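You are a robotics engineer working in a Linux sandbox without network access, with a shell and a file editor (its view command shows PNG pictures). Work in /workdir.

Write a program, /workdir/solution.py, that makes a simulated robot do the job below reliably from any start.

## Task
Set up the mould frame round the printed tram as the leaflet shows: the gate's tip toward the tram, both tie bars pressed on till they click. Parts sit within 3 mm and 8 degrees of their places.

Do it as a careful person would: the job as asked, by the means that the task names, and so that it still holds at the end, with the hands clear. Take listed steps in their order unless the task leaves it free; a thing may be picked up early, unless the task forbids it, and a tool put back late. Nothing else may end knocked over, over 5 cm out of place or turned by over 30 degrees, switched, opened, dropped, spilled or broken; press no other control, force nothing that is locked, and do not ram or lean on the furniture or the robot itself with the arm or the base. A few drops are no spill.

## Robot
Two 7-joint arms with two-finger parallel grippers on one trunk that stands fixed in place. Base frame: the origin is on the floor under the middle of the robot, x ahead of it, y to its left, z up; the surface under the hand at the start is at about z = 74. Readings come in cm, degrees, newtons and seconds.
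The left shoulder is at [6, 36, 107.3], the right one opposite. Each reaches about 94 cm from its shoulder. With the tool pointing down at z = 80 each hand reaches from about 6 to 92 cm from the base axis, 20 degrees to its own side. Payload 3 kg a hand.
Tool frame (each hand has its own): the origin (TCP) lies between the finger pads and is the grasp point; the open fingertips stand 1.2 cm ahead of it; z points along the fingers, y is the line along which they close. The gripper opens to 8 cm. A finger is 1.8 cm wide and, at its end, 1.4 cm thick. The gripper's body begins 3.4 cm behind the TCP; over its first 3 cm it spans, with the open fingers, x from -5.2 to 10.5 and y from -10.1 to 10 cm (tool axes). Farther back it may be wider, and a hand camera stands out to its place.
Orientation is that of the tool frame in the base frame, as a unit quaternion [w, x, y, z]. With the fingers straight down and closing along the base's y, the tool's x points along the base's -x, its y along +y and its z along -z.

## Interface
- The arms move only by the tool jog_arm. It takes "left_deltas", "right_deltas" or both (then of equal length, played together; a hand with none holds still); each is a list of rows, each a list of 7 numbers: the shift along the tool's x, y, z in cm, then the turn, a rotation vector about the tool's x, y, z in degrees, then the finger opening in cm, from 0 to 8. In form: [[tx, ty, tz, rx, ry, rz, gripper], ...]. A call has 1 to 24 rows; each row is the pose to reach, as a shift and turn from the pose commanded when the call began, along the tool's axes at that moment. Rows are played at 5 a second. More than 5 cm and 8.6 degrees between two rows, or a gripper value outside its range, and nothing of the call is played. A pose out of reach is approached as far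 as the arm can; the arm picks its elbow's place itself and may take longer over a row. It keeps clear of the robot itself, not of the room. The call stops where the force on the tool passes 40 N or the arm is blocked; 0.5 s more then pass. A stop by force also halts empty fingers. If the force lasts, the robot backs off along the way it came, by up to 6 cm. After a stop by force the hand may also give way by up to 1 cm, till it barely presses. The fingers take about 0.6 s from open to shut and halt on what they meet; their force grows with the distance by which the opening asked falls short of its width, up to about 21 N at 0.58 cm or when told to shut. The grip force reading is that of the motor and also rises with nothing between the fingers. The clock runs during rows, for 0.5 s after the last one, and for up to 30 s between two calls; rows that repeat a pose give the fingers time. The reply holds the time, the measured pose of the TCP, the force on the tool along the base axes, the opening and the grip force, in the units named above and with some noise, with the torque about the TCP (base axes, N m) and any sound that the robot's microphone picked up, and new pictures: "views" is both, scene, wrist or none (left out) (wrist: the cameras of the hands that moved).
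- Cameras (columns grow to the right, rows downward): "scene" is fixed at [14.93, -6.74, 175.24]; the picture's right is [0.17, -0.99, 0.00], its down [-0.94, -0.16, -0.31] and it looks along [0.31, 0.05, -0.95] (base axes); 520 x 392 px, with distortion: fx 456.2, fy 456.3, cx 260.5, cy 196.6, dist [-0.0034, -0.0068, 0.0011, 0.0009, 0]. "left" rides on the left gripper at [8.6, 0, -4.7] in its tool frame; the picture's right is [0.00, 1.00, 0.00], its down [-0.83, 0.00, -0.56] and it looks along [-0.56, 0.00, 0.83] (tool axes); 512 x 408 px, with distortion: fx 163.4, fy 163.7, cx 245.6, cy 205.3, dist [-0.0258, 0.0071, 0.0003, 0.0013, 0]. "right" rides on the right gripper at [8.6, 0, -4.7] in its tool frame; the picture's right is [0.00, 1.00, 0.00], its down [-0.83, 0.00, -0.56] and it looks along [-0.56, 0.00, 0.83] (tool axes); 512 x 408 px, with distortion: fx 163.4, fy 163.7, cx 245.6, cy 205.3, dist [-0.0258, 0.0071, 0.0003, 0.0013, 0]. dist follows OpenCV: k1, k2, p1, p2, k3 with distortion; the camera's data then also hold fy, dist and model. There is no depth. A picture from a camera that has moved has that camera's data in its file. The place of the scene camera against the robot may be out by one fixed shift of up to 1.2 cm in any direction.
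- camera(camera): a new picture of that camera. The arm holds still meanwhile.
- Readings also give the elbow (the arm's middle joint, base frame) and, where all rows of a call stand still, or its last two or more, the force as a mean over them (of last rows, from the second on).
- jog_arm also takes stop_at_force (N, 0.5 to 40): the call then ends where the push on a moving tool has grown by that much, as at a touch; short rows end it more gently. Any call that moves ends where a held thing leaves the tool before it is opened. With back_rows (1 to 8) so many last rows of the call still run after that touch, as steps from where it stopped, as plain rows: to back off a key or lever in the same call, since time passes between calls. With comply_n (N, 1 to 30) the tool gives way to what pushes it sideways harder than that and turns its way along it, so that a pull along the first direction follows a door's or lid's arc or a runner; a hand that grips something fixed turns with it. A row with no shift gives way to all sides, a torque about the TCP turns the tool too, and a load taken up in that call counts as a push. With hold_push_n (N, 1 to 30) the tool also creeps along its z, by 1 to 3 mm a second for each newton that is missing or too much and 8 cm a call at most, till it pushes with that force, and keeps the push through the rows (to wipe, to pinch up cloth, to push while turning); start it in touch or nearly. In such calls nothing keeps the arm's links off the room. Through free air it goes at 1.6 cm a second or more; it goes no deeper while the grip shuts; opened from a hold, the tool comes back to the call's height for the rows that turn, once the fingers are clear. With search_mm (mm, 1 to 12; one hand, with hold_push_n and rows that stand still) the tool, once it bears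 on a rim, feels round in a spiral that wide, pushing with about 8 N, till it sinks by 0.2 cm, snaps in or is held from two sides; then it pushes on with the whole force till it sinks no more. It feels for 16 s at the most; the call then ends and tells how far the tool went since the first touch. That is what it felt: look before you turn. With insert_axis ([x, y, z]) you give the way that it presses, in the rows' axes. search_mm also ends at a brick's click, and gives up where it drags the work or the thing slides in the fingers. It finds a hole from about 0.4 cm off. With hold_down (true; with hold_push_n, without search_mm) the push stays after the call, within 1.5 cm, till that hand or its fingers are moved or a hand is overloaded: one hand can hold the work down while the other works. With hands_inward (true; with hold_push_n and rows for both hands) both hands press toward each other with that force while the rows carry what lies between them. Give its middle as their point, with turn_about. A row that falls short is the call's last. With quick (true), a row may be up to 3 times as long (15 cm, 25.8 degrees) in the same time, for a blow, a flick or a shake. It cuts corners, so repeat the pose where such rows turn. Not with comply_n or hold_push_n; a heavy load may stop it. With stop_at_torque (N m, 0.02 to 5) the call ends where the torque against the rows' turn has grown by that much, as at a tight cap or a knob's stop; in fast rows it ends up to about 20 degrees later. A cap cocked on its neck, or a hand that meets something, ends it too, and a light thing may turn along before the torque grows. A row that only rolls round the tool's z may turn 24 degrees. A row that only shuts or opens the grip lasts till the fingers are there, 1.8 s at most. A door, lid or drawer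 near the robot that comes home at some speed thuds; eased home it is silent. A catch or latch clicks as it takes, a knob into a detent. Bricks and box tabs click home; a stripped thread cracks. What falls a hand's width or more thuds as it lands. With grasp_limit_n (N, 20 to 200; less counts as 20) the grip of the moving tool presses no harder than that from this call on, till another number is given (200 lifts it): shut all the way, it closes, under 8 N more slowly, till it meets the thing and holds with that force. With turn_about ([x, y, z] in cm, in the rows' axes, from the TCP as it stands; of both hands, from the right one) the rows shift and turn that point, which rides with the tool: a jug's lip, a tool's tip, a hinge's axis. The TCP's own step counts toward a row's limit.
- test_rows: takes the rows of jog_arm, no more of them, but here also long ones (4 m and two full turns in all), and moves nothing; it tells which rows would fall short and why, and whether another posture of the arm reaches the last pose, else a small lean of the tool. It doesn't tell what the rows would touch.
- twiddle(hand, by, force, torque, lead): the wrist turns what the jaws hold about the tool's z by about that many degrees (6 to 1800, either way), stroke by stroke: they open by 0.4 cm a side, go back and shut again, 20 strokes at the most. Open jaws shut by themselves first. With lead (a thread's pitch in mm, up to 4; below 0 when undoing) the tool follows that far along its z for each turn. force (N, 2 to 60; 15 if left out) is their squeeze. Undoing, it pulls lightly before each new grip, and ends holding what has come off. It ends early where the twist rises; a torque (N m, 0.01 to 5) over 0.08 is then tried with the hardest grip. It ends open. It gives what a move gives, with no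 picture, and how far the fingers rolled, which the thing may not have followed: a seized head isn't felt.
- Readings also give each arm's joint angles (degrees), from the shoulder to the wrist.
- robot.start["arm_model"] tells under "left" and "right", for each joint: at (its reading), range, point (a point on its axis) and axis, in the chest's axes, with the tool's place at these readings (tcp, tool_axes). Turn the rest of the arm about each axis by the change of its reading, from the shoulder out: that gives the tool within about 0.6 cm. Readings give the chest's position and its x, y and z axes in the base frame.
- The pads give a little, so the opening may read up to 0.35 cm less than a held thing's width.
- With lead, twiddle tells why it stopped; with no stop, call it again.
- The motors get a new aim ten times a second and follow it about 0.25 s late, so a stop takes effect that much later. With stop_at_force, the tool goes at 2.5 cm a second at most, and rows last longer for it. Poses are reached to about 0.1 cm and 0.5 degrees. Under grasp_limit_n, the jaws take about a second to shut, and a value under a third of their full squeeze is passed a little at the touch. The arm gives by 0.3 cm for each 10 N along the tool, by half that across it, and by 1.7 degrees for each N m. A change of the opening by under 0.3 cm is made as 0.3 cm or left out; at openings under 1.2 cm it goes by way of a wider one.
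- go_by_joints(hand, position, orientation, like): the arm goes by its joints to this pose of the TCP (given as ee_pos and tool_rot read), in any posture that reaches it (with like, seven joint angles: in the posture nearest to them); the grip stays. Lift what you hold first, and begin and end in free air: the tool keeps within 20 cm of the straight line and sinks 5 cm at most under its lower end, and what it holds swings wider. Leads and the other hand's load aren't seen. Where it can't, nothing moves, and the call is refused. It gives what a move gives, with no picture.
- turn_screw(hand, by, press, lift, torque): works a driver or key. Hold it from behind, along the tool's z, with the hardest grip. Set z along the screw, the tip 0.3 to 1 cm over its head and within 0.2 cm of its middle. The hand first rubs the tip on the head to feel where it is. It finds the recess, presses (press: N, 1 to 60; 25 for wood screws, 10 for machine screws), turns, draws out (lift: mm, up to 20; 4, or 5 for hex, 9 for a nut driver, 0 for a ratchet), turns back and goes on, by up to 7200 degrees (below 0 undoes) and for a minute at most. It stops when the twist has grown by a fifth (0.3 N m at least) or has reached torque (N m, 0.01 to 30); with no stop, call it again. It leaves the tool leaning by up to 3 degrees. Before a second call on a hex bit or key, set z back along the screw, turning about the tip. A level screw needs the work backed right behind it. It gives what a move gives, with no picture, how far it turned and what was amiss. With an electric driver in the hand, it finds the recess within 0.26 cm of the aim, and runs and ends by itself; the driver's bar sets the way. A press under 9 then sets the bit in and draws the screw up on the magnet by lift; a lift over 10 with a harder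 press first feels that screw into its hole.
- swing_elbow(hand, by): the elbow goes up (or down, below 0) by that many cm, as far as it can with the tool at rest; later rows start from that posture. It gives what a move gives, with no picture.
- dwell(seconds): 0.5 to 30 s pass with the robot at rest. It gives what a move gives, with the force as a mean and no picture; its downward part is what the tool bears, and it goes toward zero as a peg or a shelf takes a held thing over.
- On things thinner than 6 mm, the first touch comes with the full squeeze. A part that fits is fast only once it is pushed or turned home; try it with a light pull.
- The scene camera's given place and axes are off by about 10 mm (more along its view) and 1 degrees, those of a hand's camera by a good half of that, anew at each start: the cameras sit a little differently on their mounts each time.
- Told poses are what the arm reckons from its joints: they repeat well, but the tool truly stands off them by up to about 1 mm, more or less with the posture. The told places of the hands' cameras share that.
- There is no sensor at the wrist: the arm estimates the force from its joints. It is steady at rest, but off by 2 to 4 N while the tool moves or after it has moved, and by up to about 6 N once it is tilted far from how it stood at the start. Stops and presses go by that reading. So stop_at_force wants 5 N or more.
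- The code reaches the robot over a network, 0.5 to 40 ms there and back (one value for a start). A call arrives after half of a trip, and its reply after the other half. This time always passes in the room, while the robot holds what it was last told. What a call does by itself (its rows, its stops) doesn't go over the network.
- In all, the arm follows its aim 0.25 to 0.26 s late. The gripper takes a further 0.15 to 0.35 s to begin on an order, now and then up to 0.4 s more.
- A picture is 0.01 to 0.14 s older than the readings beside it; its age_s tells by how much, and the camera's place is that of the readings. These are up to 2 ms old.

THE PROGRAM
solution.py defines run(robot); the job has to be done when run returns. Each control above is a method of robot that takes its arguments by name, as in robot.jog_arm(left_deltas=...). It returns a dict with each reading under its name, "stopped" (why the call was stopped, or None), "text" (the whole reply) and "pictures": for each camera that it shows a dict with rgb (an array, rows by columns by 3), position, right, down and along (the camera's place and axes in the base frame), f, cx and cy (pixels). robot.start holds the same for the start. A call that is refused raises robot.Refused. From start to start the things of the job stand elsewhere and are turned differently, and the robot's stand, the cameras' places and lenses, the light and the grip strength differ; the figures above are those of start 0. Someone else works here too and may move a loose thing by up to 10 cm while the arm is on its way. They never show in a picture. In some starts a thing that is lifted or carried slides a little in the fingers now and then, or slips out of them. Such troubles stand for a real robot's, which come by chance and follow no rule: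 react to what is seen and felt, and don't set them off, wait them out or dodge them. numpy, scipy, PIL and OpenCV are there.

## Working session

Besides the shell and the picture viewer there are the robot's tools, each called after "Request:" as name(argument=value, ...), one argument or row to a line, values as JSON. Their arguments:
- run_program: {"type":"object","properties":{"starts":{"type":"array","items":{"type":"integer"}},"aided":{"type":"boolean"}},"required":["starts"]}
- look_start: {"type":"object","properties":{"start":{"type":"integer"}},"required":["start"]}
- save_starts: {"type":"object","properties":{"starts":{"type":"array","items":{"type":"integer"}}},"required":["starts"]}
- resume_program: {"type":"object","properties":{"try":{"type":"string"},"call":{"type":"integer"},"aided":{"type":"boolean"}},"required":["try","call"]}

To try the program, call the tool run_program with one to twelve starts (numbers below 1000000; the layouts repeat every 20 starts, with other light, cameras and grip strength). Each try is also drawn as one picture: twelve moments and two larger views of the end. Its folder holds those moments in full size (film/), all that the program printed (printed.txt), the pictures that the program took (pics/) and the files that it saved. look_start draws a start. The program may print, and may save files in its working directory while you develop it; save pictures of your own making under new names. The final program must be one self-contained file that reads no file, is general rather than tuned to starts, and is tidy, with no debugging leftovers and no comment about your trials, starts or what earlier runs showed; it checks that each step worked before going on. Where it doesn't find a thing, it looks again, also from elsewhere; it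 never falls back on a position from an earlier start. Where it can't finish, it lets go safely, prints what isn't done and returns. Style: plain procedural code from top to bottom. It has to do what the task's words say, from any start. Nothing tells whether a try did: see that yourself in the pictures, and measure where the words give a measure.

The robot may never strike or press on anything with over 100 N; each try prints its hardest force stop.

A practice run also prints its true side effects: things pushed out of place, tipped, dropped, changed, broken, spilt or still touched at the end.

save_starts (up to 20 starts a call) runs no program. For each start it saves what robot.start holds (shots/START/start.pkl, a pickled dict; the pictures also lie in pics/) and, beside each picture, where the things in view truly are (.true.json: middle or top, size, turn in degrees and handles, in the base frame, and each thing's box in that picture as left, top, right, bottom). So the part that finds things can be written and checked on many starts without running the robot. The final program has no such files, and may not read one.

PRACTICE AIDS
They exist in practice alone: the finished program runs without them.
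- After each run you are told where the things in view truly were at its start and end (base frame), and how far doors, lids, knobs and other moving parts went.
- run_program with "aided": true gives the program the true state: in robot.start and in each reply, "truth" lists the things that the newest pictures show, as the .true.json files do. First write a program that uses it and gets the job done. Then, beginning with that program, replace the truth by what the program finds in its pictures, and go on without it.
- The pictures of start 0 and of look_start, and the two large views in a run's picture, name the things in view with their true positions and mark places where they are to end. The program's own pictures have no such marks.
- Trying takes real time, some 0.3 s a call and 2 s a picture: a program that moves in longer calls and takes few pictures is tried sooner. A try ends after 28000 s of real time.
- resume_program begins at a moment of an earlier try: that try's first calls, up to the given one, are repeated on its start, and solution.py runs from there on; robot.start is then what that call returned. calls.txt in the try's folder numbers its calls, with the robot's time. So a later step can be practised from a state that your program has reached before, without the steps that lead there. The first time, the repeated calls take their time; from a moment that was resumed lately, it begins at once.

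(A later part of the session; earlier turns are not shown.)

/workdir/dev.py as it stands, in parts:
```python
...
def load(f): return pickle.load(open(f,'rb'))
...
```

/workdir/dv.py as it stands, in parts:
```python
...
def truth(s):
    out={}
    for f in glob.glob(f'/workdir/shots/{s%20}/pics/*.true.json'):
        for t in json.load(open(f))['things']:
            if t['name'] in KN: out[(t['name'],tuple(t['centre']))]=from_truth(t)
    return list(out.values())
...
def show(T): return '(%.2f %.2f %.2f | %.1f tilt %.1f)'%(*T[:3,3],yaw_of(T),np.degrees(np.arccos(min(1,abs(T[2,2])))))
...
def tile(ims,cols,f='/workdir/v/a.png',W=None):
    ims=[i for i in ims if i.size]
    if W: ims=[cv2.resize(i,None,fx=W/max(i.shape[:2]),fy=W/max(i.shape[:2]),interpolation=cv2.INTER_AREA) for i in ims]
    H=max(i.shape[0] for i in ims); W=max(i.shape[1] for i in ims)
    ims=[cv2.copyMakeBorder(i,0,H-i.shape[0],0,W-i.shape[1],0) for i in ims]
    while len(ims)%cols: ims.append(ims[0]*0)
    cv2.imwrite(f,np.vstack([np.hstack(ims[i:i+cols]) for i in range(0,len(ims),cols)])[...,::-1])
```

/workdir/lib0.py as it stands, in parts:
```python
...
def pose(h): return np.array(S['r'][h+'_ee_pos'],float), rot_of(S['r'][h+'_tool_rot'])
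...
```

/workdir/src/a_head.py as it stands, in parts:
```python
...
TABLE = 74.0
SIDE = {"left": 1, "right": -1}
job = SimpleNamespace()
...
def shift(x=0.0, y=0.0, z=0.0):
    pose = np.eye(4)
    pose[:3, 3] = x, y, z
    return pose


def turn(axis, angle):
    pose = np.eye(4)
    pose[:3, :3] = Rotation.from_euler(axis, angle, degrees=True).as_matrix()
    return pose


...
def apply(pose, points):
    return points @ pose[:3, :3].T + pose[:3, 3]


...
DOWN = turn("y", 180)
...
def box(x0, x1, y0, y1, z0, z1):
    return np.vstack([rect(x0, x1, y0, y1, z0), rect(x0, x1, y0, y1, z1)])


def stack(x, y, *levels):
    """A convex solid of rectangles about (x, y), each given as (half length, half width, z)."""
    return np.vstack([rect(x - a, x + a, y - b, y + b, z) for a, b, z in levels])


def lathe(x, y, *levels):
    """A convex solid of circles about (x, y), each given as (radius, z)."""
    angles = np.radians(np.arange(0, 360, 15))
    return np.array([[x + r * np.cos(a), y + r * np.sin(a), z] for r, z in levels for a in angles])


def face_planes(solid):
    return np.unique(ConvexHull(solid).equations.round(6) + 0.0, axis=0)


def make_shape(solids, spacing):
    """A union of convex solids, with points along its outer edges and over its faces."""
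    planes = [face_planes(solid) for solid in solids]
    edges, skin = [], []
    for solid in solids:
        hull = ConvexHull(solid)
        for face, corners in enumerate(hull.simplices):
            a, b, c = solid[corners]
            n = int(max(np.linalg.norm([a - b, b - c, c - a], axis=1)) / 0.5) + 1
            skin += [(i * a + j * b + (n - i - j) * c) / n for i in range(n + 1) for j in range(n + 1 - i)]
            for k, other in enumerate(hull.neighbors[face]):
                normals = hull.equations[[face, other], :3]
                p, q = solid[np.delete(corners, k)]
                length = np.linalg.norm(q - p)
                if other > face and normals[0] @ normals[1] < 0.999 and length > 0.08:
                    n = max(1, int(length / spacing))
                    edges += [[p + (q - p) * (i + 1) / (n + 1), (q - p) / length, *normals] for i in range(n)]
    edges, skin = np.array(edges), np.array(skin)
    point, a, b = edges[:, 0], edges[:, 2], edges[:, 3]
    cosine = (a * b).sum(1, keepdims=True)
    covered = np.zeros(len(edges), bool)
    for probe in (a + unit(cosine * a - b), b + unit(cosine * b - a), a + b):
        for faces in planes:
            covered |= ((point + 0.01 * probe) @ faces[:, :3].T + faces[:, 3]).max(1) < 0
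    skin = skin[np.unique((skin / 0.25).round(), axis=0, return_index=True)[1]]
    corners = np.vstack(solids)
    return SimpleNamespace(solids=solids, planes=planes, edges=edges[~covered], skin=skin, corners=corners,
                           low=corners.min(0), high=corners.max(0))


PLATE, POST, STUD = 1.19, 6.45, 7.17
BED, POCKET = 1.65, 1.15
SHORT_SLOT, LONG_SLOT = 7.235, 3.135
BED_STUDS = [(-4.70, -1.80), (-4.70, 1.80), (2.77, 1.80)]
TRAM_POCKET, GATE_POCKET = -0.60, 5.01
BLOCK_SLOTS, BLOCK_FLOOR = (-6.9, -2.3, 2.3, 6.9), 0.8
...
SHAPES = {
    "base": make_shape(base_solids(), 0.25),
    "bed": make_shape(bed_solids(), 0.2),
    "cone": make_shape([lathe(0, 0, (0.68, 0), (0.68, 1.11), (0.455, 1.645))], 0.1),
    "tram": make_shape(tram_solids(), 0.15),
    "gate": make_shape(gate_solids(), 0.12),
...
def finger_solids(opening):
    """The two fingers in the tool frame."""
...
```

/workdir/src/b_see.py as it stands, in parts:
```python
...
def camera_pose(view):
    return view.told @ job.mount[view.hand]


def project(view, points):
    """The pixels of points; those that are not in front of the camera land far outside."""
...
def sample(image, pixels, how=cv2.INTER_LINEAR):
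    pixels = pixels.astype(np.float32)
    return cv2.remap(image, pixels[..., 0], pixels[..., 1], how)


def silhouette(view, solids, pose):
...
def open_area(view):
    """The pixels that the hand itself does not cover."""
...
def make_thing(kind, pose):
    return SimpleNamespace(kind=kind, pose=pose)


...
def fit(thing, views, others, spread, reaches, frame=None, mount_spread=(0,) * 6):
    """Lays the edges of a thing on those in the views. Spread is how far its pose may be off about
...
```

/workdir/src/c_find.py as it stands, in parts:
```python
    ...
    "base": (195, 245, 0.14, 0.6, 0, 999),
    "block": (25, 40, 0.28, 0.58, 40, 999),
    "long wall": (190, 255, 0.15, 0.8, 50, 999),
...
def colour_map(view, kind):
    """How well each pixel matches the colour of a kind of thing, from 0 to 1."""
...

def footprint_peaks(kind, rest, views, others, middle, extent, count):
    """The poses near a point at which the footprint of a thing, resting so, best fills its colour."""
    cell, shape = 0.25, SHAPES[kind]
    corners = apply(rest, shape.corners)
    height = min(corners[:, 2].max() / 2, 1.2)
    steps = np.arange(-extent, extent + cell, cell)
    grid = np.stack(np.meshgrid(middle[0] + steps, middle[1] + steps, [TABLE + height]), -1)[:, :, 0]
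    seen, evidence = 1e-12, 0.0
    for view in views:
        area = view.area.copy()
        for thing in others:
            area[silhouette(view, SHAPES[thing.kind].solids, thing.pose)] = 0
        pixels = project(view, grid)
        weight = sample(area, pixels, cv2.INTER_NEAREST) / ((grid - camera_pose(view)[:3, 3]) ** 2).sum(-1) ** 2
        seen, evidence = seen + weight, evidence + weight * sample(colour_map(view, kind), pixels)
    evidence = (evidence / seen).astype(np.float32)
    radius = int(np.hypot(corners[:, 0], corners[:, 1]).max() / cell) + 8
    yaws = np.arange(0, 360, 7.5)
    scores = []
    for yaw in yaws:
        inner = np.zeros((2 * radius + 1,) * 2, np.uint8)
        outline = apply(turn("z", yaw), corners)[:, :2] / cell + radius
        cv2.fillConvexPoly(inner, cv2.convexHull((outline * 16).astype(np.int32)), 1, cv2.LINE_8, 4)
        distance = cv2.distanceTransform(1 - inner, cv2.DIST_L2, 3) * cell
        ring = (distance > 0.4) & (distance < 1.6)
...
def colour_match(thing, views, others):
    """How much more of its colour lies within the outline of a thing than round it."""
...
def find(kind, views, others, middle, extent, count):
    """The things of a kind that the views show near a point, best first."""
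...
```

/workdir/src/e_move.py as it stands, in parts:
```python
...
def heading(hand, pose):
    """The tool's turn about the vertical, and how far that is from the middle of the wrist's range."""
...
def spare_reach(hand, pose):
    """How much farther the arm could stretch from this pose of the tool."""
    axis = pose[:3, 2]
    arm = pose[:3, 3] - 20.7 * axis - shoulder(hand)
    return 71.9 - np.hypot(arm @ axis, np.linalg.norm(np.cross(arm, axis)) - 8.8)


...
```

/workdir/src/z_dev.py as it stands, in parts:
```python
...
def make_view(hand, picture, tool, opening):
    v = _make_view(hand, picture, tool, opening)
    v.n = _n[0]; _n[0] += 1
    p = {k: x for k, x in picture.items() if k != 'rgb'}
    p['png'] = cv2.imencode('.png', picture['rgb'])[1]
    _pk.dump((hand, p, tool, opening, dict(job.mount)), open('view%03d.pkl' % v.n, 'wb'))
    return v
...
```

```bash
cd /workdir/src && cat > d_room.py <<'EOF'
# ---------------------------------------------------------------- room for the hand

CELL, MAP_CORNER, MAP_SIZE = 0.1, np.array([15.0, -65.0]), (900, 1300)
MARGINS = (0.1, 0.2, 0.4, 0.8)


def stereo_points(view, neighbours):
    """Points above the table on which a view and its neighbours agree, found by sweeping a level plane."""
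    def straighten(source):
        fx, fy, cx, cy, *distortion = source.lens
        matrix = np.array([[fx, 0, cx], [0, fy, cy], [0, 0, 1]])
        grey = cv2.GaussianBlur(source.image.mean(2), (0, 0), 0.8)
        grey = cv2.undistort(np.where(source.area > 0, grey, -1e4).astype(np.float32), matrix, np.array(distortion))
        return grey, camera_pose(source)[:3, :3] @ np.linalg.inv(matrix), camera_pose(source)[:3, 3]

    def mean(image):
        return cv2.blur(image, (9, 9))

    grey, rays, eye = straighten(view)
    spread = np.sqrt(np.maximum(mean(grey ** 2) - mean(grey) ** 2, 1))
    others = [straighten(source) for source in neighbours]
    drops = 1 / np.linspace(1 / (eye[2] - TABLE + 2), 1 / 11, 110)
    scores = np.ones((len(drops), *grey.shape), np.float32)
    for score, drop in zip(scores, drops):
        for other, other_rays, other_eye in others:
            warp = np.linalg.inv(other_rays) @ (rays - np.outer(eye - other_eye, rays[2]) / drop)
            moved = cv2.warpPerspective(other, warp, grey.shape[::-1], borderValue=-1e4,
                                        flags=cv2.INTER_LINEAR | cv2.WARP_INVERSE_MAP)
            likeness = mean(grey * moved) - mean(grey) * mean(moved)
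            variance = (spread ** 2 + mean(moved ** 2) - mean(moved) ** 2) / 2
            np.minimum(score, np.where(mean(moved) > 0, likeness / np.maximum(variance, 1), 0), out=score)
    level, best = scores.argmax(0), scores.max(0)
    scores[abs(np.arange(len(drops), dtype=np.int16)[:, None, None] - level.astype(np.int16)) < 8] = 0
    sure = (best > 0.8) & (best > scores.max(0) + 0.1) & (spread > 4) & (mean(grey) > 0)
    agreeing = sum(np.roll(sure, step, (0, 1)) & (abs(np.roll(level, step, (0, 1)) - level) < 3)
                   for step in np.ndindex(5, 5))
    rows, columns = np.nonzero(sure & (agreeing > 14))
    directions = np.c_[columns, rows, np.ones(len(rows))] @ rays.T
    points = eye - directions * (drops[level[rows, columns]] / directions[:, 2])[:, None]
    return points[(directions[:, 2] < -0.2) & (points[:, 2] > TABLE + 1.5)]


def map_cells(points):
    cells = ((points[..., :2] - MAP_CORNER) / CELL).round().astype(int)
    return tuple(np.clip(cells, 0, np.array(MAP_SIZE) - 1).T)


def paint(heights, things):
    """Raises a height map to the tops of things."""
    heights = heights.copy()
    solids = [apply(thing.pose, solid) for thing in things for solid in SHAPES[thing.kind].solids]
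    layer = np.zeros(MAP_SIZE, np.float32)
    for solid in sorted(solids, key=lambda solid: solid[:, 2].max()):
        outline = ((solid[:, :2] - MAP_CORNER) / CELL * 16)[:, ::-1].astype(np.int32)
        cv2.fillConvexPoly(layer, cv2.convexHull(outline), float(solid[:, 2].max() - TABLE), cv2.LINE_8, 4)
    return np.maximum(heights, layer)


def widen(heights, margin):
    size = 2 * round(margin / CELL) + 1
    return cv2.dilate(heights, cv2.getStructuringElement(cv2.MORPH_ELLIPSE, (size, size)))


def map_surroundings(points, things):
    """The heights of whatever stands about and is none of the known things."""
    _, which, counts = np.unique((points / 1.2).round(), axis=0, return_inverse=True, return_counts=True)
    points = points[counts[which.ravel()] > 5]
    known = widen(paint(np.zeros(MAP_SIZE, np.float32), things), 2.5)
    points = points[known[map_cells(points)] == 0]
    heights = np.zeros(MAP_SIZE, np.float32)
    np.maximum.at(heights, map_cells(points), points[:, 2] - TABLE)
    return widen(cv2.morphologyEx(heights, cv2.MORPH_CLOSE, np.ones((51, 51), np.uint8)), 0.4)


EOF
cat >> c_find.py <<'EOF'
def walls_in(block, views, others):
    """The walls that stand in the slots of the block."""
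    walls = [make_thing("short wall", block.pose @ shift(0, y, BLOCK_FLOOR)) for y in BLOCK_SLOTS]
    for _ in range(2):
        for slot, y in enumerate(BLOCK_SLOTS):
            rest = [wall for wall in walls[:slot] + walls[slot + 1:] if wall]
            options = [make_thing(kind, block.pose @ shift(0, y, BLOCK_FLOOR)) for kind in ("long wall", "short wall")]
            for wall in options:
                wall.pose, support = fit(wall, views, [block, *rest, *others], (0.5, 0.2, 0, 0, 0, 1), (4, 3, 2, 1.5),
                                         wall.pose)
                wall.colour = colour_match(wall, views, rest + others)
                wall.score = support * wall.colour
            best = max(options, key=lambda wall: wall.score)
            walls[slot] = best if best.score > 0.1 else None
    return [wall for wall in walls if wall]


EOF
cd /workdir && cat >> dv.py <<'EOF'
def loadview(d,n):
    hand,p,tool,op,mount=pickle.load(open(f'{d}/view{n:03d}.pkl','rb'))
    p['rgb']=cv2.imdecode(p['png'],1); v=make_view(hand,p,tool,op); v.area=open_area(v); v.n=n; return v
def loadrun(d,upto=1000):
    d=d if '/' in d else '/workdir/runs/'+d
    for k,x in pickle.load(open(d+'/job.pkl','rb')).items(): setattr(job,k,x)
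    return [loadview(d,n) for n in range(min(upto,len(glob.glob(d+'/view*.pkl'))))]
def hmap(H,top=20):
    im=cv2.applyColorMap(np.clip(np.sqrt(np.maximum(H,0)/top)*255,0,255).astype(np.uint8),cv2.COLORMAP_TURBO)[::-1,::-1,::-1]
    return np.ascontiguousarray(im)
EOF
cat > t4.py <<'EOF'
from dv import *
ims=[]
for s in (2,4,11,18):
    V=loadrun(f'010_start{s}'); t=time.time()
    H={h:[v for v in V if v.hand==h][:6] for h in SIDE}; hi=H['left']+H['right']
    base=make_thing('base',job.base['right']); tr=truth(s)
    B=find('block',hi,[base],(58,0),42,6); print(s,'blocks',time.time()-t)
    for b in B[:4]:
        W=walls_in(b,H['left'],[base]); print('  ',show(b.pose),round(b.score,2),[(w.kind[0],round(w.score,2),round(w.colour,2),show(w.pose)) for w in W])
    print(time.time()-t); t=time.time()
    P=np.vstack([stereo_points(H[h][k],[H[h][k-1],H[h][k+1]]) for h in SIDE for k in (2,3,4)])
    M=map_surroundings(P,tr+[base]); print(len(P),time.time()-t)
    ims.append(hmap(paint(M,tr+[base])))
tile(ims,2,W=900)
EOF
python t4.py
```

```text
2 blocks 1.4540345668792725
   (55.74 18.34 74.11 | 80.3 tilt 0.1) 0.49 [('l', np.float32(0.51), np.float32(0.73), '(62.46 17.16 74.92 | 80.3 tilt 0.1)'), ('l', np.float32(0.45), np.float32(0.61), '(57.91 17.93 74.91 | 80.4 tilt 0.1)'), ('s', np.float32(0.29), np.float32(0.38), '(53.35 18.71 74.90 | 80.2 tilt 0.1)'), ('s', np.float32(0.35), np.float32(0.42), '(48.83 19.47 74.89 | 80.4 tilt 0.1)')]
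   (31.30 37.83 73.97 | 89.5 tilt 0.1) 0.1 []
2.8417420387268066
115245 7.840307712554932
4 blocks 1.3832042217254639
   (43.32 26.11 73.92 | 121.1 tilt 0.6) 0.46 [('l', np.float32(0.63), np.float32(0.68), '(49.26 29.70 74.76 | 121.3 tilt 0.6)'), ('l', np.float32(0.58), np.float32(0.61), '(45.31 27.32 74.73 | 121.3 tilt 0.6)'), ('s', np.float32(0.29), np.float32(0.31), '(41.32 24.96 74.71 | 120.9 tilt 0.6)'), ('s', np.float64(0.36), np.float32(0.37), '(37.41 22.51 74.68 | 121.3 tilt 0.6)')]
2.3141520023345947
126279 7.010018348693848
11 blocks 1.6275949478149414
   (64.94 18.65 74.13 | 90.3 tilt 0.1) 0.33 [('l', np.float32(0.68), np.float32(0.86), '(71.97 18.67 74.94 | 90.3 tilt 0.1)'), ('l', np.float32(0.62), np.float32(0.75), '(67.30 18.67 74.93 | 90.0 tilt 0.1)'), ('s', np.float32(0.39), np.float32(0.47), '(62.69 18.61 74.93 | 90.5 tilt 0.1)'), ('s', np.float32(0.25), np.float32(0.36), '(58.07 18.61 74.92 | 90.2 tilt 0.1)')]
   (31.25 1.88 74.10 | -0.1 tilt 0.1) 0.22 []
   (30.94 29.66 73.99 | 0.1 tilt 0.1) 0.14 []
   (30.10 -34.04 73.99 | 169.8 tilt 0.0) 0.05 []
3.8670477867126465
122003 6.558788299560547
18 blocks 1.4753365516662598
   (63.78 24.94 74.00 | 55.1 tilt 0.5) 0.45 [('l', np.float32(0.53), np.float32(0.73), '(69.50 20.97 74.83 | 55.4 tilt 0.5)'), ('l', np.float32(0.42), np.float32(0.63), '(65.69 23.61 74.81 | 55.4 tilt 0.5)'), ('s', np.float32(0.26), np.float32(0.37), '(61.87 26.26 74.79 | 55.1 tilt 0.5)'), ('s', np.float32(0.23), np.float32(0.31), '(58.12 28.89 74.77 | 55.3 tilt 0.5)')]
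   (31.15 27.25 73.88 | 0.0 tilt 0.1) 0.39 []
   (26.35 37.87 73.91 | 89.9 tilt 0.3) 0.31 []
   (30.84 2.43 73.85 | -0.1 tilt 0.2) 0.26 []
3.798222303390503
134602 6.8553643226623535
```

View /workdir/v/a.png

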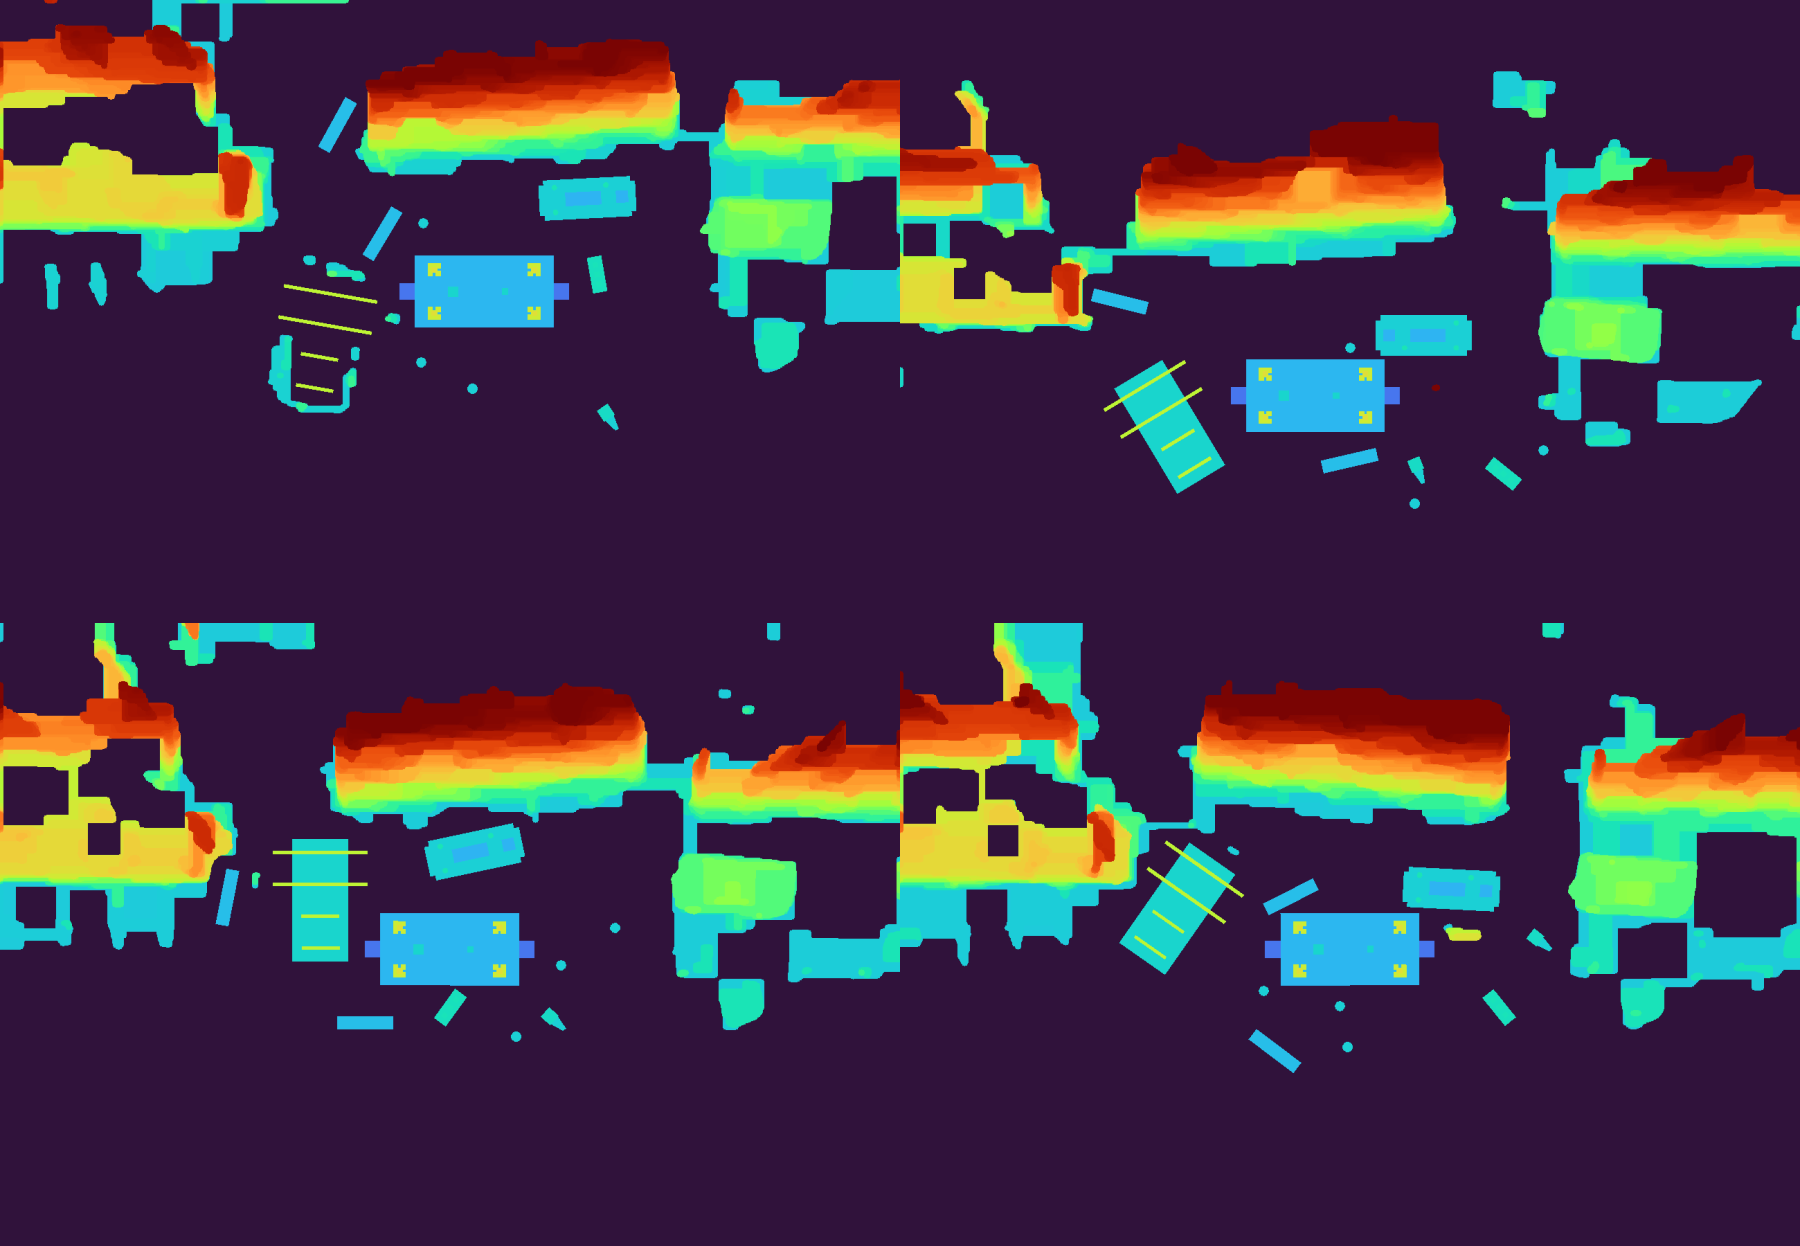

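```bash
cd /workdir/src && python - <<'EOF'
s=open('a_head.py').read()
s=s.replace('''def make_shape(solids, spacing):
    """A union of convex solids, with points along its outer edges and over its faces."""
    planes = [face_planes(solid) for solid in solids]
    edges, skin = [], []
    for solid in solids:
        hull = ConvexHull(solid)
        for face, corners in enumerate(hull.simplices):
            a, b, c = solid[corners]
            n = int(max(np.linalg.norm([a - b, b - c, c - a], axis=1)) / 0.5) + 1
            skin += [(i * a + j * b + (n - i - j) * c) / n for i in range(n + 1) for j in range(n + 1 - i)]
''','''def skin_points(solids, spacing):
    """Points spread over the faces of convex solids."""
    points = []
    for solid in solids:
        for triangle in solid[ConvexHull(solid).simplices]:
            n = int(np.linalg.norm(triangle - np.roll(triangle, 1, 0), axis=1).max() / spacing) + 1
            points.append(np.array([(i, j, n - i - j) for i in range(n + 1) for j in range(n + 1 - i)]) @ triangle / n)
    points = np.vstack(points)
    return np.vstack([*solids, points[np.unique((points / spacing).round(), axis=0, return_index=True)[1]]])


def make_shape(solids, spacing):
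    """A union of convex solids, with points along its outer edges and over its faces."""
    planes = [face_planes(solid) for solid in solids]
    edges = []
    for solid in solids:
        hull = ConvexHull(solid)
        for face, corners in enumerate(hull.simplices):
''')
s=s.replace("    edges, skin = np.array(edges), np.array(skin)\n","    edges = np.array(edges)\n")
s=s.replace("""    skin = skin[np.unique((skin / 0.25).round(), axis=0, return_index=True)[1]]
""","")
s=s.replace("""edges=edges[~covered], skin=skin, corners=corners,
                           low=corners.min(0), high=corners.max(0))""","""edges=edges[~covered], skin=skin_points(solids, 0.4),
                           corners=corners, low=corners.min(0), high=corners.max(0))""")
s+='''FINGER_SKIN = skin_points(finger_solids(0.02), 0.2)
BODY_SKIN = np.vstack([
    skin_points([stack(0, 0, (2.1, 10.2, -3.4), (3.3, 10.2, -8)), box(-5.2, 0, -1.7, 1.7, -7, -4.4),
                 box(0, 10.5, -1.6, 1.6, -7, -3.4)], 0.45),
    skin_points([box(-3.3, 3.3, -10.2, 10.2, -12.6, -8), box(-5.2, 10.5, -1.7, 1.7, -10, -7),
                 lathe(0, 0, (8.5, -12.6), (8.5, -26))], 1.2)])


'''
open('a_head.py','w').write(s)

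s=open('c_find.py').read()
s=s.replace('''    "block": (25''','''    "mat": (30, 60, 0.085, 0.27, 55, 999),
    "block": (25''')
a=s.index('def footprint_peaks'); b=s.index('    radius = int(')
s=s[:a]+'''def colour_at(kind, grid, views, others):
    """How well a grid of points matches a colour, over the views that show them, near ones first."""
    seen, evidence = 1e-12, 0.0
    for view in views:
        area = view.area.copy()
        for thing in others:
            area[silhouette(view, SHAPES[thing.kind].solids, thing.pose)] = 0
        pixels = project(view, grid)
        weight = sample(area, pixels, cv2.INTER_NEAREST) / ((grid - camera_pose(view)[:3, 3]) ** 2).sum(-1) ** 2
        seen, evidence = seen + weight, evidence + weight * sample(colour_map(view, kind), pixels)
    return (evidence / seen).astype(np.float32)


def footprint_peaks(kind, rest, views, others, middle, extent, count):
    """The poses near a point at which the footprint of a thing, resting so, best fills its colour."""
    cell, corners = 0.25, apply(rest, SHAPES[kind].corners)
    steps = np.arange(-extent, extent + cell, cell)
    height = min(corners[:, 2].max() / 2, 1.2)
    grid = np.stack(np.meshgrid(middle[0] + steps, middle[1] + steps, [TABLE + height]), -1)[:, :, 0]
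    evidence = colour_at(kind, grid, views, others)
'''+s[b:]
open('c_find.py','w').write(s)

s=open('d_room.py').read()
a=s.index('def map_surroundings')
s=s[:a]+'''def map_surroundings(points, views, things):
    """The heights of whatever stands about and is none of the known things, and where the mat lies."""
    axes = [corner + 0.5 * (np.arange(size // 5) + 0.4) for corner, size in zip(MAP_CORNER, MAP_SIZE)]
    grid = np.stack(np.meshgrid(*axes, [TABLE], indexing="ij"), -1)[:, :, 0]
    mat = cv2.resize(colour_at("mat", grid, views, things), MAP_SIZE[::-1]) > 0.6
    known = widen(paint(np.zeros(MAP_SIZE, np.float32), things), 2.0) > 0
    _, which, counts = np.unique((points / 1.2).round(), axis=0, return_inverse=True, return_counts=True)
    points = points[(counts[which.ravel()] > 5) & ~(mat | known)[map_cells(points)]]
    heights = np.zeros(MAP_SIZE, np.float32)
    np.maximum.at(heights, map_cells(points), points[:, 2] - TABLE)
    return widen(cv2.morphologyEx(heights, cv2.MORPH_CLOSE, np.ones((31, 31), np.uint8)), 0.2), mat


def make_room(things):
    """Height maps of everything, widened by each of the margins."""
    heights = paint(job.surroundings, things)
    return [widen(heights, margin) for margin in MARGINS]


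def clearance(room, tool, opening):
    """The widest margin that the hand keeps at a pose, and so on its way straight down to it."""
    fingers = FINGER_SKIN + np.sign(FINGER_SKIN) * [0, opening / 2, 0]
    points = apply(tool, np.vstack([fingers, BODY_SKIN]))
    cells, height, kept = map_cells(points), points[:, 2] - TABLE, 0.0
    for margin, heights in zip(MARGINS, room):
        if (height - heights[cells]).min() < 0.1:
            break
        kept = margin
    return kept


'''
open('d_room.py','w').write(s)
EOF
cat > h_plan.py <<'EOF'
# ---------------------------------------------------------------- choosing a grasp

GRIPS = {  # heights of the grasp point over the part's foot, its offsets along the part, the turns that look alike
    "bed": ((1.45, 1.9, 2.3), (0, 1.5, 3, 4.5), (0,)),
    "cone": ((1.35, 1.55, 1.75), (0,), range(0, 360, 15)),
    "tram": ((1.9, 2.2, 2.55), (0, 0.8, 1.6), (0, 180)),
    "gate": ((1.9, 2.2, 2.55), (0,), (0,)),
    "long wall": ((4.55, 5.0), (0, 1, 2), (0, 180)),
    "short wall": ((4.55, 5.0), (0, 0.6), (0, 180)),
    "tie bar": ((1.35, 1.6, 1.9), (0, 1, 2, 3.1), (0, 180)),
}
MARGIN_COST = {0.0: np.inf, 0.1: 4.0, 0.2: 1.5, 0.4: 0.3, 0.8: 0.0}
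DETOUR_COST = 2.5


def grasp_options(kind):
    """The ways to hold a part, cheapest first: the tool's pose on it, its width there and the opening to come with."""
    heights, offsets, alike = GRIPS[kind]
    options = []
    for yaw in sorted({0, 180, *alike, *((90, 270) if kind == "tram" else ())}):
        across = apply(turn("z", -yaw), SHAPES[kind].corners)[:, 1]
        crosswise = kind == "tram" and yaw % 180 > 0
        for offset in {0} if crosswise else {*offsets, *(-x for x in offsets)}:
            for height in heights:
                for lean in (0, 10, -10, 20, -20, 30, 40):
                    for spare in (1.4, 0.8):
                        grip = shift(offset, 0, height) @ turn("z", yaw) @ turn("y", lean) @ DOWN
                        cost = (0.5 * abs(offset) + 2 * (height - heights[0]) + 0.07 * abs(lean)
                                + 0.6 * (spare < 1) + 1.5 * crosswise)
                        options.append(SimpleNamespace(cost=cost, grip=grip, width=np.ptp(across),
                                                       opening=max(np.ptp(across) + spare, 1.3)))
    return sorted(options, key=lambda option: option.cost)


def posture_cost(hand, tool):
    """How awkward a pose of the tool is for an arm."""
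    roll, reach, over = abs(heading(hand, tool)[1]), spare_reach(hand, tool), -SIDE[hand] * tool[1, 3]
    if roll > 162 or reach < 0.8 or over > 24:
        return np.inf
    return 0.002 * roll + 0.03 * max(roll - 130, 0) + 0.15 * max(5 - reach, 0) + 0.01 * max(over + 5, 0)


def release_opening(option):
    return max(option.width + 0.7, 1.3)


def best_goal(hand, option, goals, room):
    """The cheapest of the goals at which a part held so can be set down, with its cost."""
    best = np.inf, None
    for cost, goal in sorted(((posture_cost(hand, goal @ option.grip), goal) for goal in goals), key=lambda c: c[0]):
        if cost >= best[0]:
            break
        cost += 0.2 * MARGIN_COST[clearance(room, goal @ option.grip, release_opening(option))]
        if cost < best[0]:
            best = cost, goal
    return best


def plan_grasp(part, goals, room, hands=tuple(SIDE)):
    """The best hand and grasp for a part. Its goal is None where the part must first be moved into the open."""
    best = None
    for option in grasp_options(part.kind):
        if best and option.cost >= best.cost:
            break
        tool = part.pose @ option.grip
        costs = {hand: option.cost + posture_cost(hand, tool) for hand in hands}
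        if min(costs.values()) >= (best.cost if best else np.inf):
            continue
        tightness = MARGIN_COST[clearance(room, tool, option.opening)]
        for hand, cost in costs.items():
            if cost + tightness >= (best.cost if best else np.inf):
                continue
            onward, goal = best_goal(hand, option, goals, room)
            if onward > DETOUR_COST and "wall" not in part.kind:
                onward, goal = DETOUR_COST, None
            if cost + tightness + onward < (best.cost if best else np.inf):
                best = SimpleNamespace(**{**vars(option), "cost": cost + tightness + onward}, hand=hand, goal=goal)
    return best


PLACES = {  # where the parts go, in the frame's axes
    "bed": [shift(0, 0, PLATE)],
    "cone": [shift(u, v, PLATE + BED) for u, v in BED_STUDS],
    "tram": [shift(TRAM_POCKET, 0, PLATE + POCKET)],
    "gate": [shift(GATE_POCKET, 0, PLATE + POCKET)],
    "long wall": [shift(0, side * LONG_SLOT, PLATE) for side in (1, -1)],
    "short wall": [shift(side * SHORT_SLOT, 0, PLATE) @ turn("z", 90) for side in (1, -1)],
    "tie bar": [shift(side * SHORT_SLOT, 0, POST) @ turn("z", 90) for side in (1, -1)],
}


EOF
cd /workdir && cat > t5.py <<'EOF'
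from dv import *
cal=pickle.load(open('cal20.pkl','rb'))
job.robot=SimpleNamespace(start=pickle.load(open('shots/0/start.pkl','rb')))
print(len(FINGER_SKIN),len(BODY_SKIN)); ims=[]
for s in map(int,sys.argv[1:]):
    T=cal[s,'right'][0]; bx=round((T[0,3]-2.8)/5)*5+2.8; by=round(T[1,3]/5)*5
    base=make_thing('base',shift(bx,by,74)@turn('z',-90)); tr=truth(s); t=time.time()
    job.surroundings=np.zeros(MAP_SIZE,np.float32)
    if s in (2,4,11,18):
        V=loadrun(f'010_start{s}'); H={h:[v for v in V if v.hand==h][:6] for h in SIDE}
        P=np.vstack([stereo_points(H[h][k],[H[h][k-1],H[h][k+1]]) for h in SIDE for k in (2,3,4)])
        job.surroundings,mat=map_surroundings(P,H['left']+H['right'],tr+[base]); im=hmap(paint(job.surroundings,tr+[base])); im[mat[::-1,::-1]]=90; ims.append(im)
    line=''; t=time.time()
    for kind,places in PLACES.items():
        for place,part in zip(places,[x for x in tr if x.kind==kind]):
            room=make_room([base]+[x for x in tr if x is not part])
            p=plan_grasp(part,[base.pose@place@turn('z',a) for a in GRIPS[kind][2]],room)
            if p is None: line+=f' | {kind} NONE'
            else:
                lean=np.degrees(np.arccos(-p.grip[2,2]))
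                line+=f' {kind[:2]}{p.hand[0].upper()}'+(f'[{p.cost:.1f} x{p.grip[0,3]:.1f} z{p.grip[2,3]:.1f} l{lean:.0f} m{clearance(room,part.pose@p.grip,p.opening)}{" RELAY" if p.goal is None else ""}]' if p.cost>1.5 else '')
            part.pose=base.pose@place
    print(s,line,round(time.time()-t,1),flush=True)
if ims: tile(ims,2,W=800)
EOF
export OMP_NUM_THREADS=1 OPENBLAS_NUM_THREADS=1; python t5.py 2 4 11 18 0 1 > o1.txt & python t5.py 3 5 6 7 8 9 10 12 13 14 15 16 17 19 > o2.txt; wait; cat o1.txt o2.txt
```

```text
1903 5057
2  | bed NONE coR coR coL trR[2.5 x0.0 z1.9 l0 m0.8] gaL loL loL shR shL tiL[3.5 x-2.0 z1.6 l20 m0.8] tiL[3.3 x-3.1 z1.6 l10 m0.8] 1.2
4  beR coR coR coL[4.3 x0.0 z1.6 l20 m0.2] trR gaR loL loL shL shL tiL[4.8 x-3.1 z1.6 l10 m0.2] | tie bar NONE 1.7
11  | bed NONE coR coR coR trL[5.6 x1.6 z2.5 l40 m0.8] gaL loL loL shL shL tiL[1.9 x3.1 z1.4 l0 m0.8] tiL 1.2
18  beR coL coL coR trR gaR[2.5 x0.0 z1.9 l0 m0.8 RELAY] loL loL shL shL tiL | tie bar NONE 0.9
0  beR coR coR coR trL[2.2 x-0.8 z2.5 l0 m0.4] gaL loL loL shL shL tiL tiR 0.7
1  beL coL coR coL trR gaR loL loL shL shL tiL tiL 0.8
1903 5057
3  beR[2.1 x-1.5 z1.4 l0 m0.4] coL coL coR trR | gate NONE loL loL shL shL tiL tiL 0.8
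5  beR coR coR coR trR gaL loL loL shL shL tiL tiL 0.9
6  beR coR coR coR[2.4 x0.0 z1.6 l10 m0.4] trR | gate NONE loL loL shL shL | tie bar NONE tiL 1.4
7  beL[3.7 x3.0 z1.4 l10 m0.8] coL coR coR trR[5.4 x0.0 z2.2 l10 m0.8 RELAY] gaR loL loL shL shL tiR tiL 1.2
8  beR | cone NONE coL coR trR gaR loL loL shL shL tiR[1.5 x2.0 z1.4 l0 m0.4] tiL 1.3
9  beR[2.5 x0.0 z1.4 l0 m0.8 RELAY] coL coR[3.3 x0.0 z1.6 l20 m0.4] coR trR gaL loL loL shL shL | tie bar NONE tiL 1.5
10  beL[3.7 x3.0 z1.4 l0 m0.4] coR[1.6 x0.0 z1.6 l10 m0.4] coR coR trR gaR loL loL shL shL tiL | tie bar NONE 1.3
12  beL coL coR coR trL gaR loL loL shL shL tiL tiR 0.8
13  beR coR coR coR trR gaR loL loL shL shL tiL[5.5 x3.1 z1.6 l20 m0.2] tiL 1.1
14  beR coL coL coL trL | gate NONE loL loL shL shL tiL[2.9 x3.1 z1.6 l10 m0.8] tiL 1.0
15  beR coL[2.0 x0.0 z1.6 l20 m0.8] coL[8.2 x0.0 z1.8 l40 m0.1] coR trR[2.6 x-1.6 z2.5 l0 m0.4] gaL loL loL shL shL | tie bar NONE tiL 1.5
16  beR coR coL coR trR gaR[2.1 x0.0 z1.9 l0 m0.2] loL loL shL shL tiL tiL 0.8
17  beR[4.6 x-4.5 z2.3 l0 m0.8] coR coR coR trR gaR loL loL shR shL tiR tiL 1.0
19  beR coL coR coL trL[2.0 x-1.6 z1.9 l0 m0.4] gaR loL loL shL shL tiL tiL 0.8/workdir/t5.py:20: RuntimeWarning: invalid value encountered in arccos
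  lean=np.degrees(np.arccos(-p.grip[2,2]))
/workdir/t5.py:20: RuntimeWarning: invalid value encountered in arccos
  lean=np.degrees(np.arccos(-p.grip[2,2]))
```

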